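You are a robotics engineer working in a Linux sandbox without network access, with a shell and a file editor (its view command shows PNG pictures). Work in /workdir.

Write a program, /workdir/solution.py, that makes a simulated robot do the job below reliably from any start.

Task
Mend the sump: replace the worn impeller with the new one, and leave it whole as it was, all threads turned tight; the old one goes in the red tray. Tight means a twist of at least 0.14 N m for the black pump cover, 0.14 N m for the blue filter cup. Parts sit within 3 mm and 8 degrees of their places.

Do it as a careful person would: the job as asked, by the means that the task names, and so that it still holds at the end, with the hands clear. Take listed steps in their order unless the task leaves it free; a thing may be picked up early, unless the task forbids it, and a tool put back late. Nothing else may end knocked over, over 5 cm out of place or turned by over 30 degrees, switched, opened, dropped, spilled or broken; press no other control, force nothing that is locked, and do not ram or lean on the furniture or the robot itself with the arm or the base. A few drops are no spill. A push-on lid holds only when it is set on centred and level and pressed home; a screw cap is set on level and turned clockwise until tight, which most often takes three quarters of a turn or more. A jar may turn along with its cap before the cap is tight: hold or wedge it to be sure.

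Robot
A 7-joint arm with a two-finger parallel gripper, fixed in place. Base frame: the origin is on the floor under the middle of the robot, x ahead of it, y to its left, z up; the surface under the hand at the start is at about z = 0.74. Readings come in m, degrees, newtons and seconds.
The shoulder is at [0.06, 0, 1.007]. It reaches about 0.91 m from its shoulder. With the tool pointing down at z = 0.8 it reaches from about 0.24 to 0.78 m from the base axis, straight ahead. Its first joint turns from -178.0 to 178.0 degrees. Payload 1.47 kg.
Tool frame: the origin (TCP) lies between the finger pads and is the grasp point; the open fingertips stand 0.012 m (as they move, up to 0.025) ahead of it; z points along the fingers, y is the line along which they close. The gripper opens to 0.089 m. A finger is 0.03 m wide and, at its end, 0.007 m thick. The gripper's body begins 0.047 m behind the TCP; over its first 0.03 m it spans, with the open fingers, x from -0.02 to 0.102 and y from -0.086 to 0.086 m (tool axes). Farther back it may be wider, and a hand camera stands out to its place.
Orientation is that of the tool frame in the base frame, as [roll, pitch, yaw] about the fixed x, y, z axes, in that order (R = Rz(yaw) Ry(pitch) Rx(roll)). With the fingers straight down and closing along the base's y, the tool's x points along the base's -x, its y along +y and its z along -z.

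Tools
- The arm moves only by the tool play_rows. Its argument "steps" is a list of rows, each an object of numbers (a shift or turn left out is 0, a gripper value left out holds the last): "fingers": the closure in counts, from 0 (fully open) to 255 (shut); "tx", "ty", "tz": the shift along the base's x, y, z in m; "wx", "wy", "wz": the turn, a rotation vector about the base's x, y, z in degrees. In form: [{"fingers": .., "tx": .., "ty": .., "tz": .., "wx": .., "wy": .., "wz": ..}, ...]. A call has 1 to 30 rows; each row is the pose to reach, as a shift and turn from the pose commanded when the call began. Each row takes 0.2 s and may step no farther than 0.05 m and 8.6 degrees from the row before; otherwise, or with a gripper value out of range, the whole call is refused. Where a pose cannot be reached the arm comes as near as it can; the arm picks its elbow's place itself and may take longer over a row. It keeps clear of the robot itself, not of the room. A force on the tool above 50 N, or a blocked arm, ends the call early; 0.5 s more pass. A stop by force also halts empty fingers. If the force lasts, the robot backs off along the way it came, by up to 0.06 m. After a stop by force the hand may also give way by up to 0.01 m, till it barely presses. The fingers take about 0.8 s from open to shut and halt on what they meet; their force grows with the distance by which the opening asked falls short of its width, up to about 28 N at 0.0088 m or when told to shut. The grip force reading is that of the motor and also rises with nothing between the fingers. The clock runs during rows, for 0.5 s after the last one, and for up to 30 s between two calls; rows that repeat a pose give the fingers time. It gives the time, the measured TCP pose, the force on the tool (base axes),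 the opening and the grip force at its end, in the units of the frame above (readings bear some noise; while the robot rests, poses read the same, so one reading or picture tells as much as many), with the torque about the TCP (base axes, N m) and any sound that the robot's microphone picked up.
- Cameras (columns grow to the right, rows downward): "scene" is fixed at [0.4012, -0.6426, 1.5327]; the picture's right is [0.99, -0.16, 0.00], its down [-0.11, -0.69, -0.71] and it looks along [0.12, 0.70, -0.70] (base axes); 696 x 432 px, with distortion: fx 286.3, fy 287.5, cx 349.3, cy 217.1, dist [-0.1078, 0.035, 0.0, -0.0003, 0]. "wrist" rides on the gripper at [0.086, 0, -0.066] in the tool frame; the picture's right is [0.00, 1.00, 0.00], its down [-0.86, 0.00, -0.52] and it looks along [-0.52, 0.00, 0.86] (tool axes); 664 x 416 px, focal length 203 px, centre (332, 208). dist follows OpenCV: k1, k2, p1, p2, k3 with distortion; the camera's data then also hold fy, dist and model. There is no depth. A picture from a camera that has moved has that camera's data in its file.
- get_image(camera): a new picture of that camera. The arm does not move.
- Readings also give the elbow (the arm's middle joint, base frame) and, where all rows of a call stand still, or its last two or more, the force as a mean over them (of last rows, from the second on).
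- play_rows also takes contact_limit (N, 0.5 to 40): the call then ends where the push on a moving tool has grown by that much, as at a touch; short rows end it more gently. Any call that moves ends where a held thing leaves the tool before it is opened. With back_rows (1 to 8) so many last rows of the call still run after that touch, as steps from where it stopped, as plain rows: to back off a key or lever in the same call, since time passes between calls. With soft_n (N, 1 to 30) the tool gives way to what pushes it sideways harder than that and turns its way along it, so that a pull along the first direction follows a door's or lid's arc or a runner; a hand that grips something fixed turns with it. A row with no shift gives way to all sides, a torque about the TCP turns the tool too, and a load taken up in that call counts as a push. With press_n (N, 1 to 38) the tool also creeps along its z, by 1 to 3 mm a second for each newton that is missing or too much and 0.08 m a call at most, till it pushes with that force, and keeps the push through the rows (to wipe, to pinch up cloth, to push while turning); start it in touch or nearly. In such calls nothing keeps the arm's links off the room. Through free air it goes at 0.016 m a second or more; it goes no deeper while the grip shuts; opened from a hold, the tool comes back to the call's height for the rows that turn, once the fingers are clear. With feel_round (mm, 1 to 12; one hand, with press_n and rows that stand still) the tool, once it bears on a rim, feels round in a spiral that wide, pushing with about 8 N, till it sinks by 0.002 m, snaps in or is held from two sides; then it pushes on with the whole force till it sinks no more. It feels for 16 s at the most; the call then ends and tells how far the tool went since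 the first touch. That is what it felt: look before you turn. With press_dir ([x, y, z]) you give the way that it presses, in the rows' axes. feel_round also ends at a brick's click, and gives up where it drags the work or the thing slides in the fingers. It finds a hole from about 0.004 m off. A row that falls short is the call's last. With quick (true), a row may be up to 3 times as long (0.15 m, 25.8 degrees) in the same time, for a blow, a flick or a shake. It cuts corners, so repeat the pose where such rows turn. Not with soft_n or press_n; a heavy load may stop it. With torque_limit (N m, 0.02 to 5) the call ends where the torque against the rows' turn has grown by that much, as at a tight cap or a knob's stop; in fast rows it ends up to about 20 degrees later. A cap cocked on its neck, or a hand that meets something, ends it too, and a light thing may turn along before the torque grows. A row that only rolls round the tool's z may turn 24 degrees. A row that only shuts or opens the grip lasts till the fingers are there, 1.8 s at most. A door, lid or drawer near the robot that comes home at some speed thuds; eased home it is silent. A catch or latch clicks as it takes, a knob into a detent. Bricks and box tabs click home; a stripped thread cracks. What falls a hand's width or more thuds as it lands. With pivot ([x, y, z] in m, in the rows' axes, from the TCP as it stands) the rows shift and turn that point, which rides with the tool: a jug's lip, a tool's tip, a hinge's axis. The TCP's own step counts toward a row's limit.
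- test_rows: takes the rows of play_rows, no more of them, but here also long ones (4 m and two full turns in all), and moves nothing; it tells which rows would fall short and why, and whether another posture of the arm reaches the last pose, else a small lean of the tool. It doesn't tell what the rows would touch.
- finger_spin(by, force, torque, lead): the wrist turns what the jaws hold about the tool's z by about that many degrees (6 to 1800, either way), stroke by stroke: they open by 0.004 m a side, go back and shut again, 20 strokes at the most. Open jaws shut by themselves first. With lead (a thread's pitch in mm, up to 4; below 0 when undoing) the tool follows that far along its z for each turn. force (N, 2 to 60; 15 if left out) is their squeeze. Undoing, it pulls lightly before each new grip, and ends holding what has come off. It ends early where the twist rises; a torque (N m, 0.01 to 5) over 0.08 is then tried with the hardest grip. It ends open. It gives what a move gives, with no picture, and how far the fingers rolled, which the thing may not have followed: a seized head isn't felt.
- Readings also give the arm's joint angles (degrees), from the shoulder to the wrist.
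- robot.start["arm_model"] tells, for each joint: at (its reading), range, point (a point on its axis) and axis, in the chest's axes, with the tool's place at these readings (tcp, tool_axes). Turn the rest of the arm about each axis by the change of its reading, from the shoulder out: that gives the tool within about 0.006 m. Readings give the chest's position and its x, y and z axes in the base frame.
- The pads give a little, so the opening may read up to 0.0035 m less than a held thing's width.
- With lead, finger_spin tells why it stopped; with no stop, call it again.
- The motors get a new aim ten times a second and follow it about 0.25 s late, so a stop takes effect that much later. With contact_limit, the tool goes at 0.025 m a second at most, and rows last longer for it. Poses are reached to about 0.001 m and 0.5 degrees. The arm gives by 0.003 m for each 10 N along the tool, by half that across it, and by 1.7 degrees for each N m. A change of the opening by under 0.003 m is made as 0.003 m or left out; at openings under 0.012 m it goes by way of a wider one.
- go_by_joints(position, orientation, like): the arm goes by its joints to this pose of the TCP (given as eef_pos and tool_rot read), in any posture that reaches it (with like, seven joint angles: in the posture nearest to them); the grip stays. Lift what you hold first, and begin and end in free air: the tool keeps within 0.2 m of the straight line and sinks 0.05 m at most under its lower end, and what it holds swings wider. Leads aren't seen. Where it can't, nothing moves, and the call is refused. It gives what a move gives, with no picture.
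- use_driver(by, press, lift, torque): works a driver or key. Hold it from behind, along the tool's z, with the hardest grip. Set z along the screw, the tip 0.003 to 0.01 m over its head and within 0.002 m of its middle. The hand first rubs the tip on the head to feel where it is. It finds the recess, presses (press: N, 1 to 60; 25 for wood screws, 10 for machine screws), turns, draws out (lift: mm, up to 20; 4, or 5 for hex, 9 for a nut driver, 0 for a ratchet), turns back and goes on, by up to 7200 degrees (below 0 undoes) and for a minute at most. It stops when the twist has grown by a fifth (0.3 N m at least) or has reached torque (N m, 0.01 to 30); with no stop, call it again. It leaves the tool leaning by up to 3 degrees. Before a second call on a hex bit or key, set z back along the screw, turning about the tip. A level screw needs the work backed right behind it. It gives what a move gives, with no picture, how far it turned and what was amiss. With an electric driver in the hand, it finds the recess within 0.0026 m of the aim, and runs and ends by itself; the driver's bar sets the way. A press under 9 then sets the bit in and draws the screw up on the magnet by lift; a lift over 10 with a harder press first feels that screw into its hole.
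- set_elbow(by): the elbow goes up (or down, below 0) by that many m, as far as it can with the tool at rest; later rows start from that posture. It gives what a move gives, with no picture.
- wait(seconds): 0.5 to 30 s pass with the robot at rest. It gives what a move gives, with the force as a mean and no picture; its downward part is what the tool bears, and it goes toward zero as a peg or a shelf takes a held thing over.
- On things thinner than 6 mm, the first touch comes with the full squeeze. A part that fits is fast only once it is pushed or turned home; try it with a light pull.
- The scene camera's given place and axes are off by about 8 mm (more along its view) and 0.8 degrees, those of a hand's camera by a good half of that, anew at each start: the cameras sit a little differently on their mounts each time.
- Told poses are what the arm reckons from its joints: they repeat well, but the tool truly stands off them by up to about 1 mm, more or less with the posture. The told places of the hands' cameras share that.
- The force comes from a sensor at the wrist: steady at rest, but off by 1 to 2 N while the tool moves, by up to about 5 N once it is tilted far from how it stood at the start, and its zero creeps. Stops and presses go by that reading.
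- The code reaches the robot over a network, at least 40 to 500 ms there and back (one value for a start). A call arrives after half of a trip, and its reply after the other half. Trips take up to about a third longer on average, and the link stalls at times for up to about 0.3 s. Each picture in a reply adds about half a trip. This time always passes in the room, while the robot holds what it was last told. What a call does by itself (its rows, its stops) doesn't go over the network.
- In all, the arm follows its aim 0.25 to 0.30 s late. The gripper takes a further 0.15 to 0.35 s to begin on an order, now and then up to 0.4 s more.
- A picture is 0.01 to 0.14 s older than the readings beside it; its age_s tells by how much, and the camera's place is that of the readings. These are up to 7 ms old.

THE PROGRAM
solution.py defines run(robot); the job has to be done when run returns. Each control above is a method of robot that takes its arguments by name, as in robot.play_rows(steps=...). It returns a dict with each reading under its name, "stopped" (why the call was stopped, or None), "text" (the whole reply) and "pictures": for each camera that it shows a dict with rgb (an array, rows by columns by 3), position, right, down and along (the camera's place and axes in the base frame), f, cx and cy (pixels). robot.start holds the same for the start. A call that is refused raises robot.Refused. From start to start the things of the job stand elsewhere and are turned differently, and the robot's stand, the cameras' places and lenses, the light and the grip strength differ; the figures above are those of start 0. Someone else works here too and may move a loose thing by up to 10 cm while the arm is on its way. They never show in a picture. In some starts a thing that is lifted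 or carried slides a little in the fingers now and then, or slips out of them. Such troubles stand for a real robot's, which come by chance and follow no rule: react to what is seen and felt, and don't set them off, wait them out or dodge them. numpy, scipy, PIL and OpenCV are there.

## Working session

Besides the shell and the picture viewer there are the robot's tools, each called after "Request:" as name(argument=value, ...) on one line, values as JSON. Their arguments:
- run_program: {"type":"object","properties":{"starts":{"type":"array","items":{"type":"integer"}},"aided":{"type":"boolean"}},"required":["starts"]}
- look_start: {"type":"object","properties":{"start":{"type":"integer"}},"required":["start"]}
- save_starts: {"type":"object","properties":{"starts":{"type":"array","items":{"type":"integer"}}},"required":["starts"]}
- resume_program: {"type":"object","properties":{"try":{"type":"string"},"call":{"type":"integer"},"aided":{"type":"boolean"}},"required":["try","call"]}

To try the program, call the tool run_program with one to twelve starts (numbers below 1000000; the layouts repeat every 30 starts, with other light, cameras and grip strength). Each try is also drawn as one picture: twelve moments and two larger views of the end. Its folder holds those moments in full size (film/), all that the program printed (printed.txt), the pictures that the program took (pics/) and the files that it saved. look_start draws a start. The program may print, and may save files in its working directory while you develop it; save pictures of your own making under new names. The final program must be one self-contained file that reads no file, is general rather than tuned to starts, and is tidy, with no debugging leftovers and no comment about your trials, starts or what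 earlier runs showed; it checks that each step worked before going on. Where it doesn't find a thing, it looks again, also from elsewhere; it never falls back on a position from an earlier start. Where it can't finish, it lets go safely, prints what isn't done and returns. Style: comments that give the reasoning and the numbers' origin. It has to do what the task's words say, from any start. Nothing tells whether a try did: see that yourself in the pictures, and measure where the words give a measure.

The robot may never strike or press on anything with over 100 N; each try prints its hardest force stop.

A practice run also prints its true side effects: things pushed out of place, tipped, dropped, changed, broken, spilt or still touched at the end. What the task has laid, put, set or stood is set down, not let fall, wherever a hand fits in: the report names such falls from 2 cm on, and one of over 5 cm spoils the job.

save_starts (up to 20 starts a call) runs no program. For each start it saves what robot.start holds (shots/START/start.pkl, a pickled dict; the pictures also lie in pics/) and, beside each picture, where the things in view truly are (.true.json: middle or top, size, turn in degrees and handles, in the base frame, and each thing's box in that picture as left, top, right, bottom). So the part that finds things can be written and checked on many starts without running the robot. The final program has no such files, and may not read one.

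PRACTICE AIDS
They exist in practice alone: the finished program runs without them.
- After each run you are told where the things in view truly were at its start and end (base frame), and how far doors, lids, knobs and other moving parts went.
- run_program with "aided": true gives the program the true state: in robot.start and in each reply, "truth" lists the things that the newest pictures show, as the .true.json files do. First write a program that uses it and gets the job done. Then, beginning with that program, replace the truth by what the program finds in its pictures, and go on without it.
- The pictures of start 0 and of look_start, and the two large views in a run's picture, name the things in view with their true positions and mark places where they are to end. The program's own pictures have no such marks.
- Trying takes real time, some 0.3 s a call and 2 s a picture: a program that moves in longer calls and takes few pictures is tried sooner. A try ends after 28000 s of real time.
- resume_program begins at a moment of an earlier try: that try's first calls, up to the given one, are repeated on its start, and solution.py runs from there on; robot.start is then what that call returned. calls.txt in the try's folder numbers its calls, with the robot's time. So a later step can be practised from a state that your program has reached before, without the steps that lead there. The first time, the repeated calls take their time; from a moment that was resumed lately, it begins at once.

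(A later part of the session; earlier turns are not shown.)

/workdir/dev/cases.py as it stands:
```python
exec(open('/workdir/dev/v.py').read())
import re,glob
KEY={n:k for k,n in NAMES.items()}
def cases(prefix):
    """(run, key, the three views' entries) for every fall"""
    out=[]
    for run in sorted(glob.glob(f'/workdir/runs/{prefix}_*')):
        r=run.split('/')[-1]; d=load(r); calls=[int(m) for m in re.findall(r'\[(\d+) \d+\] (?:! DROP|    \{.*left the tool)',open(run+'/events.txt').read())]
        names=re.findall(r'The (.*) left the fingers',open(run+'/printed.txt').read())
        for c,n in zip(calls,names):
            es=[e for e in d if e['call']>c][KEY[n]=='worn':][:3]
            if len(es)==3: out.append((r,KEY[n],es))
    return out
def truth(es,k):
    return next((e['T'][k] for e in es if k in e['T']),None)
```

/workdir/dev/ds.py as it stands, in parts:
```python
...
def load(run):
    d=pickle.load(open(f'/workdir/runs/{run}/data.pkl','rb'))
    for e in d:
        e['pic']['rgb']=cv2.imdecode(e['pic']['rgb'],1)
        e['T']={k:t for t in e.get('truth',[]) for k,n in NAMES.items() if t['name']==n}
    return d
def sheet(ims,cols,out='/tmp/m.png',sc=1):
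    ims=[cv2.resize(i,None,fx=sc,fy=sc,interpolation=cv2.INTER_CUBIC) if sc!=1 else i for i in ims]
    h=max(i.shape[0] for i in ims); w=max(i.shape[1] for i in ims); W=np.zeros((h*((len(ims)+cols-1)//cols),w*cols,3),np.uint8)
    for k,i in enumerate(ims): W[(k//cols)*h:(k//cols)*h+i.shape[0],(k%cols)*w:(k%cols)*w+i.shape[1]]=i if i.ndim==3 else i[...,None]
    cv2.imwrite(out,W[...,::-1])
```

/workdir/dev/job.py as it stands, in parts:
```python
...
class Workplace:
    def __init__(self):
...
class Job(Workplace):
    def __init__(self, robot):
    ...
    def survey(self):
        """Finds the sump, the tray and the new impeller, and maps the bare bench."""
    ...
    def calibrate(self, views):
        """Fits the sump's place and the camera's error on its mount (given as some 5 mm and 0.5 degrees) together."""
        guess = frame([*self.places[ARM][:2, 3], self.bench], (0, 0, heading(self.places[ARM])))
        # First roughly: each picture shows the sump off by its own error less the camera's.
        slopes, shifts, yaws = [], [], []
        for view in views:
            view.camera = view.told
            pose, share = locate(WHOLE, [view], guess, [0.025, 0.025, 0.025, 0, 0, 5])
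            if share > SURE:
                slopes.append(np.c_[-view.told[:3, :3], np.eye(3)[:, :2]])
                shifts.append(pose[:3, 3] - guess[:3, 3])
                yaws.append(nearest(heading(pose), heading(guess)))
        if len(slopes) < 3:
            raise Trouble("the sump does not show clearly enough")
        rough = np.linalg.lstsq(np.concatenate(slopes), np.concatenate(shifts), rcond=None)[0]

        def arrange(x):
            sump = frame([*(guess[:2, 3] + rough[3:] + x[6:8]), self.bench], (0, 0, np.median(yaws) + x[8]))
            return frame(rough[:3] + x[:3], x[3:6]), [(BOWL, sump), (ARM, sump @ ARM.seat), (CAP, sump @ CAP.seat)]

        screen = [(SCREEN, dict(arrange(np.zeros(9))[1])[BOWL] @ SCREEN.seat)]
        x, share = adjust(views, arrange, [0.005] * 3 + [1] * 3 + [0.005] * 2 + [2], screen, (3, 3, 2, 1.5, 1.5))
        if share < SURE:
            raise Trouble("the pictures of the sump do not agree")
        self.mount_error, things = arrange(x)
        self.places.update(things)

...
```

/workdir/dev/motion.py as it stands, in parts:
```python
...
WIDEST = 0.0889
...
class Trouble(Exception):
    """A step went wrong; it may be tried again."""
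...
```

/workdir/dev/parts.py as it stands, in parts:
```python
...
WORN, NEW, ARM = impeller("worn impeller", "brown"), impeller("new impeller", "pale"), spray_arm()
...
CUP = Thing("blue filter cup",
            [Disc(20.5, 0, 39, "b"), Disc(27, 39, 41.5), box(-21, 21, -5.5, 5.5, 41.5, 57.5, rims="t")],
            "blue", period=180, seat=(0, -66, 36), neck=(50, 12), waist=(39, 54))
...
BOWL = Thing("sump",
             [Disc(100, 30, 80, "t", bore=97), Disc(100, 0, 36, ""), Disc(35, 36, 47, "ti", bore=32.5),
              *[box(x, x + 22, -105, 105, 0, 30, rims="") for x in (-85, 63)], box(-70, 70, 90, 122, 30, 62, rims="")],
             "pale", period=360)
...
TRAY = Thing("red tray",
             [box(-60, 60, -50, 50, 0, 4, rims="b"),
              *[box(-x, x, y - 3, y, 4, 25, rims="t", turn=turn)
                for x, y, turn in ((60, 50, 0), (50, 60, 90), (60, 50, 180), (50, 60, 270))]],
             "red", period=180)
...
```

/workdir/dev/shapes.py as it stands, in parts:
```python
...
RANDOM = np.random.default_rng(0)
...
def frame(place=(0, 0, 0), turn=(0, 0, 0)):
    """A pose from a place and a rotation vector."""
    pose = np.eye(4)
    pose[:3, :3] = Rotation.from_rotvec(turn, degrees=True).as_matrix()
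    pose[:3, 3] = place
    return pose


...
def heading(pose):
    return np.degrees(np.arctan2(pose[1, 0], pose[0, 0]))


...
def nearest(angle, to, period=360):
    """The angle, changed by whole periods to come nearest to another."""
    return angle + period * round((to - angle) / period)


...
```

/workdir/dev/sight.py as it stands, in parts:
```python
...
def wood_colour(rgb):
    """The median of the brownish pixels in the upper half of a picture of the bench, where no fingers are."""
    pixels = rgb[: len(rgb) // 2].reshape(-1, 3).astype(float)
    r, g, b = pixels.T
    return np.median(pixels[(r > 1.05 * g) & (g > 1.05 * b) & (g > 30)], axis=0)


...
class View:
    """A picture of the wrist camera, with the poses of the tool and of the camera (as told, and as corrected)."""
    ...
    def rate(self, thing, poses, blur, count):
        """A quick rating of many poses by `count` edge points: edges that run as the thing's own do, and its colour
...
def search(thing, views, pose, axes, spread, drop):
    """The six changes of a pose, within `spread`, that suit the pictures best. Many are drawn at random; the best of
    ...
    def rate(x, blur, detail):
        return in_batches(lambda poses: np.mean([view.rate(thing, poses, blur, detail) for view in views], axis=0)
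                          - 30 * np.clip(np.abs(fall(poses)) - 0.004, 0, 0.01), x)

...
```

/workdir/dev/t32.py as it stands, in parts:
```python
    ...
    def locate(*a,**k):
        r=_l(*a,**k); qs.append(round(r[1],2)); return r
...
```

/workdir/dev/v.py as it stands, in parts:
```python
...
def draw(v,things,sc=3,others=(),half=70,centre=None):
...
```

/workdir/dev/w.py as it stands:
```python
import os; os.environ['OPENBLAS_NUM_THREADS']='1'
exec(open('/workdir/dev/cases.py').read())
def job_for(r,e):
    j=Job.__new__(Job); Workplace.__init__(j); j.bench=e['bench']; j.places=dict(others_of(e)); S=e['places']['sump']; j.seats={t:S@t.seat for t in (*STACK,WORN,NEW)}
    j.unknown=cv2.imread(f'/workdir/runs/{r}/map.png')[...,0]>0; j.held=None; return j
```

```bash
cd /workdir; sed -i 's/locate(WHOLE, \[view\], guess, \[0.025, 0.025, 0.025, 0, 0, 5\])/locate(WHOLE, [view], guess, [0.03, 0.03, 0.03, 0, 0, 5])/' dev/job.py
cat > dev/t34.py <<'EOF'
# the whole survey on recorded pictures
exec(open("/workdir/dev/w.py").read())
import multiprocessing as mp, time
cv2.setNumThreads(1)
D=pickle.load(open('/workdir/dev/surveys.pkl','rb')); best=pickle.load(open('/workdir/dev/calbest.pkl','rb'))
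if not os.path.exists('/workdir/dev/newpos.pkl'):
    NP={}
    for n,s in D.items():
        if n%30 not in NP and os.path.exists(f"/workdir/runs/{s['run']}/data.pkl"):
            T=[t for e in pickle.load(open(f"/workdir/runs/{s['run']}/data.pkl",'rb'))[:6] for t in e['truth'] if t['name']=='new impeller']
            if T: NP[n%30]=T[0]['centre']
    pickle.dump(NP,open('/workdir/dev/newpos.pkl','wb'))
NP=pickle.load(open('/workdir/dev/newpos.pkl','rb'))
class A:
    gap=WIDEST; stance=np.zeros(6)
    def go_upright(s,*a): pass
    def move(s,*a,**k): pass
def one(a):
    global RANDOM
    n,seed=a; RANDOM=np.random.default_rng(seed); s=D[n]; j=Job.__new__(Job); Workplace.__init__(j); j.mount=s['mount']; j.mount_error=np.eye(4); j.wood=None; j.arm=A()
    sv=list(s['survey']); cl=list(s['close']); j.retreat=lambda:None; j.touch_cap=lambda:.89; first=[]
    class Rb:
        def get_image(_,camera):
            if ARM in j.places and not first: first.append(j.places[ARM][:2,3]-[.65,s['ys']])
            q=cl if ARM in j.places and cl else sv
            if not q: raise Trouble('needs another picture; has '+str([t.name for t in j.places if t in (ARM,TRAY,NEW)]))
            return dict(pictures=dict(wrist=q.pop(0)))
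    j.robot=Rb(); msg=[]
    try: j.survey()
    except Trouble as e: msg.append(str(e))
    if first and np.abs(first[0]).max()>.015: msg.append(f'arm guess {first[0]*1e3}')
    if CUP in j.seats:
        if np.abs(j.mount_error[:3,3]*1e3-best[n][1][:3]).max()>.8: msg.append('CAL')
        if abs(nearest(heading(j.places[BOWL])+90,0))>1.5 or abs(nearest(heading(j.seats[CUP])+90,0,180))>2 or abs(nearest(heading(j.seats[ARM])+90,0,180))>1: msg.append(f'yaws {[round(heading(p),1) for p in (j.places[BOWL],j.seats[CUP],j.seats[ARM])]}')
    if TRAY in j.places:
        p=j.places[TRAY]; e=(p[:2,3]-[.76,s['ys']+.3])*1e3
        if np.abs(e).max()>5 or abs(nearest(heading(p)+90,0,180))>5: msg.append(f'tray {e.round()} yaw {heading(p):.0f} q {j.clearness[TRAY]:.2f}')
    if NEW in j.places and n%30 in NP:
        e=(j.places[NEW][:2,3]-NP[n%30][:2])*1e3
        if np.abs(e).max()>5: msg.append(f'new {e.round()} q {j.clearness[NEW]:.2f}')
    return n,seed,msg,[j.clearness.get(t,np.nan) for t in (ARM,CUP,TRAY,NEW)]
if __name__=='__main__':
    K=int(sys.argv[1]); N=[int(x) for x in sys.argv[2:]] or sorted(D)
    with mp.Pool(2) as P: R=P.map(one,[(n,s+10) for n in N for s in range(K)],1)
    for r in R:
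        if r[2]: print(*r[:3])
    print(len(R),len(NP),np.nanpercentile([r[3] for r in R],[0,5,50],axis=0).round(2))
EOF
time python3 dev/t34.py 1 > /tmp/t34.out 2>&1; cat /tmp/t34.out
```

```text
Still running in the background as job /tmp/bash_jobs.1000/1c30dea1beea (pid 13316).
```

```bash
cat /tmp/t34.out
```

```text
0 10 ['tray [ -9. -10.] yaw -0 q 0.44']
1 10 ['tray [-8. -7.] yaw 0 q 0.39']
2 10 ['tray [-7. -8.] yaw 1 q 0.44']
3 10 ['tray [-10. -15.] yaw -0 q 0.47']
4 10 ["needs another picture; has ['grey spray arm']"]
5 10 ['tray [ -5. -11.] yaw 0 q 0.44']
6 10 ["needs another picture; has ['grey spray arm']"]
7 10 ['tray [-9. -8.] yaw 1 q 0.43']
8 10 ['tray [-9. -6.] yaw 3 q 0.41']
9 10 ['tray [ -4. -21.] yaw 1 q 0.50']
10 10 ['tray [-9. -5.] yaw 1 q 0.43']
11 10 ['tray [-9. -4.] yaw 1 q 0.39']
12 10 ["needs another picture; has ['grey spray arm']"]
13 10 ['tray [-4. 14.] yaw -1 q 0.41']
14 10 ['needs another picture; has []']
15 10 ['tray [-8. -9.] yaw 1 q 0.39']
16 10 ['tray [-8. -6.] yaw 0 q 0.43']
17 10 ['tray [-9. -4.] yaw -0 q 0.42']
18 10 ["needs another picture; has ['grey spray arm']"]
19 10 ['tray [ -6. -14.] yaw -0 q 0.48']
20 10 ['tray [-7. -8.] yaw 1 q 0.42']
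21 10 ['tray [-8. -9.] yaw 1 q 0.42']
22 10 ['tray [-8. -5.] yaw 1 q 0.41']
23 10 ['tray [ -5. -15.] yaw 1 q 0.44']
24 10 ['tray [ -7. -11.] yaw -0 q 0.42']
25 10 ['tray [-12. -14.] yaw 1 q 0.42']
26 10 ['tray [ -8. -21.] yaw 1 q 0.47']
27 10 ['tray [-8. -7.] yaw 0 q 0.44']
28 10 ['tray [ -8. -13.] yaw -0 q 0.42']
29 10 ['tray [-6. -5.] yaw -0 q 0.44']
30 10 ['tray [-8. -6.] yaw 1 q 0.42']
31 10 ['tray [-9. -3.] yaw -0 q 0.42']
32 10 ['tray [-6. -8.] yaw 0 q 0.46']
33 10 ['tray [ -6. -22.] yaw -0 q 0.48']
34 10 ["needs another picture; has ['grey spray arm']"]
35 10 ['tray [-8. -8.] yaw 2 q 0.45']
36 10 ['tray [ -7. -13.] yaw -0 q 0.49']
37 10 ['tray [-8. -8.] yaw 1 q 0.41']
38 10 ['tray [-5. -5.] yaw 1 q 0.44']
39 10 ['tray [ -7. -23.] yaw 0 q 0.47']
40 10 ['tray [ -8. -14.] yaw 0 q 0.42']
41 10 ['tray [-8. -6.] yaw 0 q 0.44']
42 10 ["needs another picture; has ['grey spray arm']"]
43 10 ['tray [ -7. -13.] yaw -0 q 0.38']
44 10 ['tray [ -6. -21.] yaw 1 q 0.49']
45 10 ['tray [-10.  -9.] yaw -0 q 0.44']
46 10 ['tray [-8. -6.] yaw -0 q 0.41']
47 10 ['tray [-6. -9.] yaw -0 q 0.39']
48 10 ["needs another picture; has ['grey spray arm']"]
49 10 ['tray [-8. -8.] yaw 3 q 0.40']
50 10 ['tray [ -6. -11.] yaw 0 q 0.41']
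51 10 ['tray [ -5. -11.] yaw -0 q 0.43']
52 10 ['tray [-9. -6.] yaw -0 q 0.40']
53 10 ['tray [ -6. -13.] yaw 1 q 0.41']
54 10 ['tray [-6. -7.] yaw 1 q 0.42']
55 10 ['tray [-6. -8.] yaw -1 q 0.43']
56 10 ['tray [ -9. -23.] yaw -0 q 0.41']
57 10 ['tray [ -7. -10.] yaw 0 q 0.40']
58 10 ['tray [-9. -7.] yaw 0 q 0.38']
59 10 ['tray [ -9. -12.] yaw -0 q 0.39']
60 10 ['tray [ -9. -11.] yaw -0 q 0.42']
61 10 ['tray [-7. -4.] yaw -0 q 0.39']
62 10 ['tray [-8. -8.] yaw -0 q 0.44']
63 10 ['tray [ -7. -12.] yaw -0 q 0.45']
64 10 ["needs another picture; has ['grey spray arm']"]
65 10 ['tray [-9. -7.] yaw 1 q 0.42']
66 10 ["needs another picture; has ['grey spray arm']"]
67 10 ['tray [ -6. -12.] yaw -0 q 0.41']
68 10 ['tray [ -6. -10.] yaw -0 q 0.44']
69 10 ['tray [ -9. -20.] yaw 0 q 0.48']
70 10 ['tray [-5. -5.] yaw 0 q 0.45']
71 10 ['tray [-8. -6.] yaw 0 q 0.44']
72 10 ["needs another picture; has ['grey spray arm']"]
73 10 ['tray [-8. -8.] yaw 1 q 0.48']
74 10 ['tray [ -6. -20.] yaw -0 q 0.47']
75 10 ['tray [-10.  -4.] yaw 5 q 0.41']
76 10 ['tray [-8. -5.] yaw -0 q 0.39']
77 10 ['tray [-8. -8.] yaw 1 q 0.39']
78 10 ["needs another picture; has ['grey spray arm']"]
79 10 ['tray [ -8. -12.] yaw 0 q 0.50']
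80 10 ['tray [ -8. -10.] yaw -0 q 0.44']
81 10 ['tray [-6. -7.] yaw -0 q 0.43']
82 10 ['tray [-8. -6.] yaw -1 q 0.35']
83 10 ['tray [ -9. -16.] yaw -0 q 0.42']
84 30 [[0.37 0.63 0.35 0.43]
 [0.42 0.65 0.39 0.45]
 [0.54 0.72 0.42 0.56]]
```

```bash
cd /workdir; cat > dev/t35.py <<'EOF'
exec(open("/workdir/dev/w.py").read())
D=pickle.load(open('/workdir/dev/surveys.pkl','rb')); best=pickle.load(open('/workdir/dev/calbest.pkl','rb')); ims=[]
for n in (81,9,27):
    s=D[n]; wood=wood_colour(s['survey'][0]['rgb']); x=best[n][1]; err=frame(x[:3]/1e3,x[3:6]); A=frame([.76,s['ys']+.3,.74])
    v=View(s['survey'][0],s['mount'],WIDEST,wood); v.camera=v.told@err
    p,q=locate(TRAY,[v],frame([.02,.02,0])@A,[.04,.04,0,0,0,90]); p0,q0=locate(TRAY,[v],A,[.001,.001,0,0,0,.3])
    print(n,q,(p[:3,3]-A[:3,3])*1e3,q0,[v.rate(TRAY,np.array([p,p0]),b,d).round(2) for b,d in ((2.5,60),(1.5,150),(.8,150))])
    ims+=[draw(v,[(TRAY,p)],sc=6,half=40),draw(v,[(TRAY,p0)],sc=6,half=40)]
sheet(ims[::2]+ims[1::2],3)
EOF
python3 dev/t35.py
```

```text
81 0.4522541107998473 [2.767 0.5   0.   ] 0.2620219314911579 [array([1.64, 1.08]), array([1.73, 1.09]), array([1.76, 1.04])]
9 0.4977238525816068 [ -4.623 -20.472   0.   ] 0.36533757466456435 [array([1.35, 0.92]), array([1.48, 0.85]), array([1.49, 0.82])]
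27 0.41431584632994367 [1.324 1.092 0.   ] 0.1271562676588467 [array([1.62, 1.09]), array([1.71, 1.06]), array([1.77, 0.97])]
```

View /tmp/m.png

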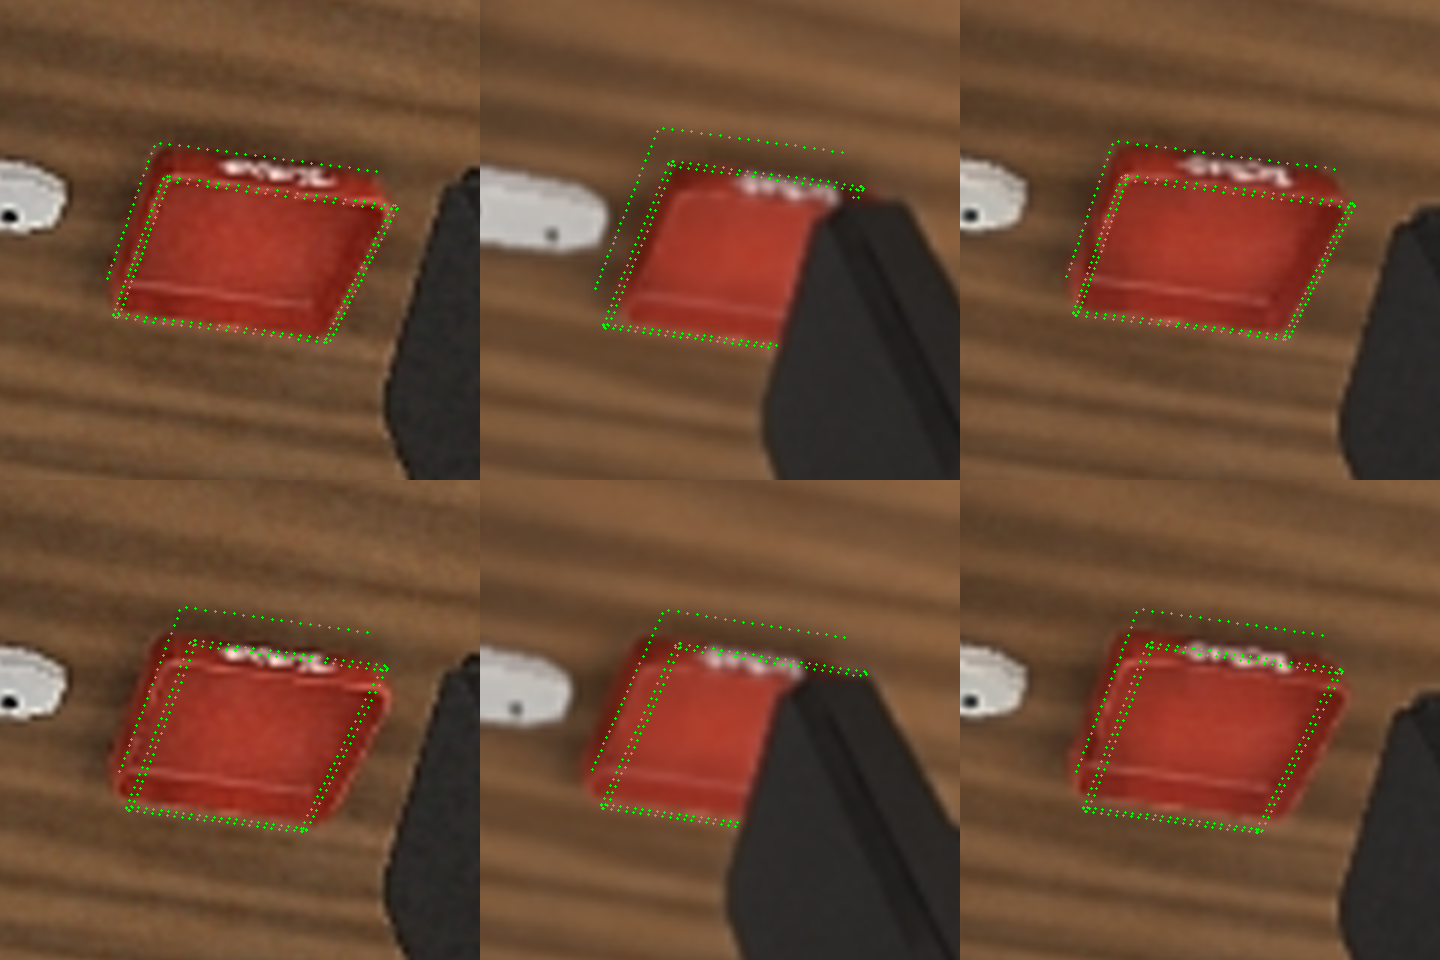

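```bash
cd /workdir; python3 - <<'EOF'
import glob,re,collections,numpy as np
np.set_printoptions(precision=2,suppress=True,linewidth=170)
S=collections.defaultdict(list)
for f in sorted(glob.glob('runs/0[23][0-9]_*/events.txt')):
    if int(f[5:8])<28: continue
    for l in open(f):
        m=re.search(r'loc (\w+) (\d) sp ([\d.]+) q ([\d.]+) .* tilt ([\d.]+) d \[(.*?)\] (?:err \[(.*?)\] y (\S+) t (\S+))?',l)
        if not m: continue
        k=(m[2],m[3]); d=np.linalg.norm([float(x) for x in m[6].split(',')]); e=np.linalg.norm([float(x) for x in m[7].split(',')]) if m[7] else np.nan
        if k in (('2','0.004'),('1','0.015'),('1','0.006'),('1','0.004'),('1','0.01')): S[k+(m[1],)].append((float(m[4]),d,float(m[5]),e,f[5:-11]))
for k in sorted(S):
    v=S[k]; a=np.array([x[:4] for x in v]); ok=a[:,3]<3 if k[0]=='1' else a[:,1]>-1
    print(k,len(v),ok.sum(),'q',np.percentile(a[ok,0],[0,2,10,50]),'err',np.nanpercentile(a[ok,3],[50,90,99]),*(('d',np.percentile(a[:,1],[50,90,98,100]),'tilt',np.percentile(a[:,2],[50,90,98,100])) if k[0]=='2' else ('false ok',int(np.sum((a[:,3]>4)&(a[:,0]>.33))))))
EOF
```

```text
('1', '0.004', 'arm') 211 206 q [0.31 0.44 0.47 0.54] err [0.71 1.18 2.09] false ok 2
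('1', '0.004', 'cap') 173 165 q [0.36 0.47 0.52 0.6 ] err [0.86 1.4  2.19] false ok 0
('1', '0.004', 'cover') 259 246 q [0.35 0.37 0.42 0.5 ] err [0.9  1.46 2.93] false ok 3
('1', '0.004', 'cup') 241 225 q [0.36 0.41 0.45 0.55] err [0.73 1.35 2.34] false ok 6
('1', '0.004', 'impeller') 176 165 q [0.02 0.32 0.4  0.48] err [0.95 1.47 2.11] false ok 1
('1', '0.004', 'ring') 183 169 q [0.48 0.51 0.55 0.6 ] err [0.81 1.51 2.54] false ok 6
('1', '0.004', 'screen') 173 167 q [0.57 0.65 0.7  0.74] err [0.75 1.41 1.93] false ok 6
('1', '0.006', 'arm') 276 261 q [0.33 0.5  0.53 0.58] err [0.75 1.46 2.24] false ok 7
('1', '0.006', 'cap') 205 194 q [0.   0.38 0.56 0.64] err [0.87 1.46 2.51] false ok 5
('1', '0.006', 'cover') 324 302 q [0.45 0.51 0.55 0.62] err [0.98 1.56 2.55] false ok 5
('1', '0.006', 'cup') 293 271 q [0.39 0.43 0.53 0.6 ] err [0.78 1.53 2.64] false ok 7
('1', '0.006', 'impeller') 214 196 q [0.34 0.39 0.49 0.58] err [0.94 1.54 1.99] false ok 11
('1', '0.006', 'ring') 200 176 q [0.54 0.6  0.62 0.7 ] err [0.82 1.4  2.08] false ok 9
('1', '0.006', 'screen') 218 200 q [0.61 0.65 0.7  0.76] err [0.75 1.3  2.01] false ok 7
('1', '0.01', 'arm') 195 188 q [0.57 0.68 0.76 0.83] err [0.79 1.35 2.42] false ok 1
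('1', '0.01', 'cap') 148 137 q [0.59 0.61 0.65 0.7 ] err [0.95 1.71 2.7 ] false ok 4
('1', '0.01', 'cover') 160 149 q [0.21 0.24 0.36 0.73] err [1.33 2.28 2.94] false ok 5
('1', '0.01', 'cup') 153 132 q [0.33 0.41 0.49 0.67] err [1.28 2.41 2.94] false ok 7
('1', '0.01', 'impeller') 217 204 q [0.31 0.39 0.5  0.61] err [1.12 2.07 2.7 ] false ok 7
('1', '0.01', 'ring') 120 112 q [0.55 0.59 0.63 0.7 ] err [0.91 1.63 2.68] false ok 2
('1', '0.01', 'screen') 142 135 q [0.79 0.81 0.82 0.86] err [0.83 1.44 2.23] false ok 5
('1', '0.015', 'arm') 332 317 q [0.4  0.53 0.56 0.61] err [0.77 1.4  2.  ] false ok 4
('1', '0.015', 'cap') 262 242 q [0.44 0.49 0.51 0.6 ] err [0.91 1.54 2.3 ] false ok 10
('1', '0.015', 'cover') 335 317 q [0.43 0.54 0.57 0.65] err [0.92 1.42 2.56] false ok 6
('1', '0.015', 'cup') 341 311 q [0.24 0.49 0.62 0.67] err [0.79 1.63 2.29] false ok 9
('1', '0.015', 'impeller') 268 255 q [0.3  0.4  0.47 0.56] err [0.97 1.55 2.09] false ok 10
('1', '0.015', 'ring') 223 191 q [0.5  0.53 0.56 0.63] err [0.83 1.4  2.03] false ok 11
('1', '0.015', 'screen') 266 247 q [0.61 0.66 0.71 0.79] err [0.83 1.42 2.01] false ok 19
('1', '0.015', 'tray') 186 115 q [0.47 0.51 0.55 0.62] err [1.04 1.55 2.05] false ok 18
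('2', '0.004', 'arm') 53 53 q [0.3  0.52 0.54 0.56] err [0.79 1.47 3.05] d [0.42 0.71 0.83 0.85] tilt [0.5 0.8 1.  2.5]
('2', '0.004', 'cap') 43 43 q [0.6  0.6  0.61 0.68] err [0.85 1.43 3.12] d [1.59 1.92 2.22 2.29] tilt [0.4  0.7  0.93 1.1 ]
('2', '0.004', 'cover') 58 58 q [0.54 0.57 0.6  0.66] err [1.13 1.97 3.14] d [0.49 0.75 1.11 1.12] tilt [0.1 0.3 0.3 0.4]
('2', '0.004', 'cup') 56 56 q [0.6  0.61 0.62 0.67] err [  0.74   1.48 115.93] d [0.48 0.72 0.93 0.95] tilt [0.7  1.25 1.49 1.6 ]
('2', '0.004', 'impeller') 61 61 q [0.55 0.55 0.6  0.66] err [1.16 1.92 4.88] d [0.64 1.04 1.1  1.45] tilt [0.3  0.6  0.76 0.8 ]
('2', '0.004', 'ring') 53 53 q [0.64 0.65 0.67 0.71] err [0.94 1.48 3.66] d [0.71 0.97 1.12 1.33] tilt [0.7  1.18 1.4  1.7 ]
('2', '0.004', 'screen') 55 55 q [0.67 0.68 0.71 0.76] err [ 0.81  1.94 41.98] d [0.64 0.94 1.22 1.33] tilt [0.2 0.3 0.3 0.4]
```

```bash
cd /workdir; ls; ls dev; wc -l dev/shapes.py dev/parts.py dev/sight.py dev/motion.py dev/job.py solution.py; cat dev/build.sh; grep -n "def detour" -A45 dev/job.py
```

```text
cams.py
dev
pics
runs
shots
solution.py
start0
tab.py
arm.py
bak034
bak037
bak042
build.sh
calbest.pkl
cases.py
drops.py
ds.py
e1.py
e10.py
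e11.py
e12.py
e13.py
e2.py
e3.py
e4.py
e5.py
e6.py
e7.py
e8.py
e9.py
ed.py
flip.py
harness.py
job.py
last.sh
lib.py
mkresume.py
mksurveys.py
mont.py
motion.py
newpos.pkl
old
p.sh
parts.py
rect.py
resume.py
shapes.py
sight.py
stats.py
sum.sh
surveys.pkl
t1.py
t10.py
t11.py
t12.py
t13.py
t14.py
t15.py
t16.py
t17.py
t18.py
t19.py
t2.py
t20.py
t21.py
t22.py
t23.py
t24.py
t25.py
t26.py
t27.py
t28.py
t29.py
t3.py
t30.py
t31.py
t32.py
t33.py
t34.py
t35.py
t4.py
t5.py
t6.py
t7.py
t8.py
t9.py
topple.py
tune.py
v.py
w.py
   174 dev/shapes.py
   100 dev/parts.py
   280 dev/sight.py
   171 dev/motion.py
   929 dev/job.py
  1652 solution.py
  3306 total
#!/bin/sh
cd /workdir; cat dev/shapes.py > solution.py; for f in parts sight motion job; do printf '\n\n' >> solution.py; cat dev/$f.py >> solution.py; done
for f in "$@"; do cat dev/$f.py >> solution.py; done
python3 -c "import ast;ast.parse(open('/workdir/solution.py').read())"; wc -l solution.py
876:    def detour(self):
877-        """Steps that may get a stalled job going again. A cap that has fallen under the spray arm can hardly be seen
878-        or reached, so the arm comes off for it."""
879-        if CAP in self.astray - self.redone and self.seated(ARM, self.places[ARM]):
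880-            self.redone.add(CAP)
881-            return [("taking off the grey spray arm to get at the hub cap", self.take_off, ARM),
882-                    ("taking the hub cap out", self.take_off, CAP), ("fitting the grey spray arm", self.put_on, ARM)]
883-        return []
884-
885-    def attempt(self, step, *things):
886-        """Does a step. After a mishap it begins again, with an empty hand."""
887-        for tries_left in reversed(range(TRIES)):
888-            try:
889-                self.park()
890-                step(*things)
891-                return
892-            except (Trouble, self.robot.Refused) as trouble:
893-                if isinstance(trouble, Slipped) and self.held:
894-                    print(f"The {self.held.name} left the fingers.")
895-                    self.astray.add(self.held)
896-                    self.let_go()
897-                else:
898-                    print(f"Trouble: {trouble}.")
899-                if not tries_left:
900-                    raise
901-
902-    def stand_clear(self):
903-        """Stands what the hand holds on a free place, or failing that on whatever is under it, and draws back."""
904-        def set_down_here():
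905-            if self.held:
906-                self.arm.lower(self.bench)
907-                self.let_go()
908-
909-        for step in (self.park, set_down_here, self.retreat):
910-            with contextlib.suppress(Exception):
911-                step()
912-
913-
914-def run(robot):
915-    job = Job(robot)
916-    steps = job.steps()
917-    while steps:
918-        try:
919-            job.attempt(*steps[0][1:])
920-            steps.pop(0)
921-        except Exception as trouble:  # whatever it is, the hand still has to let go safely
```

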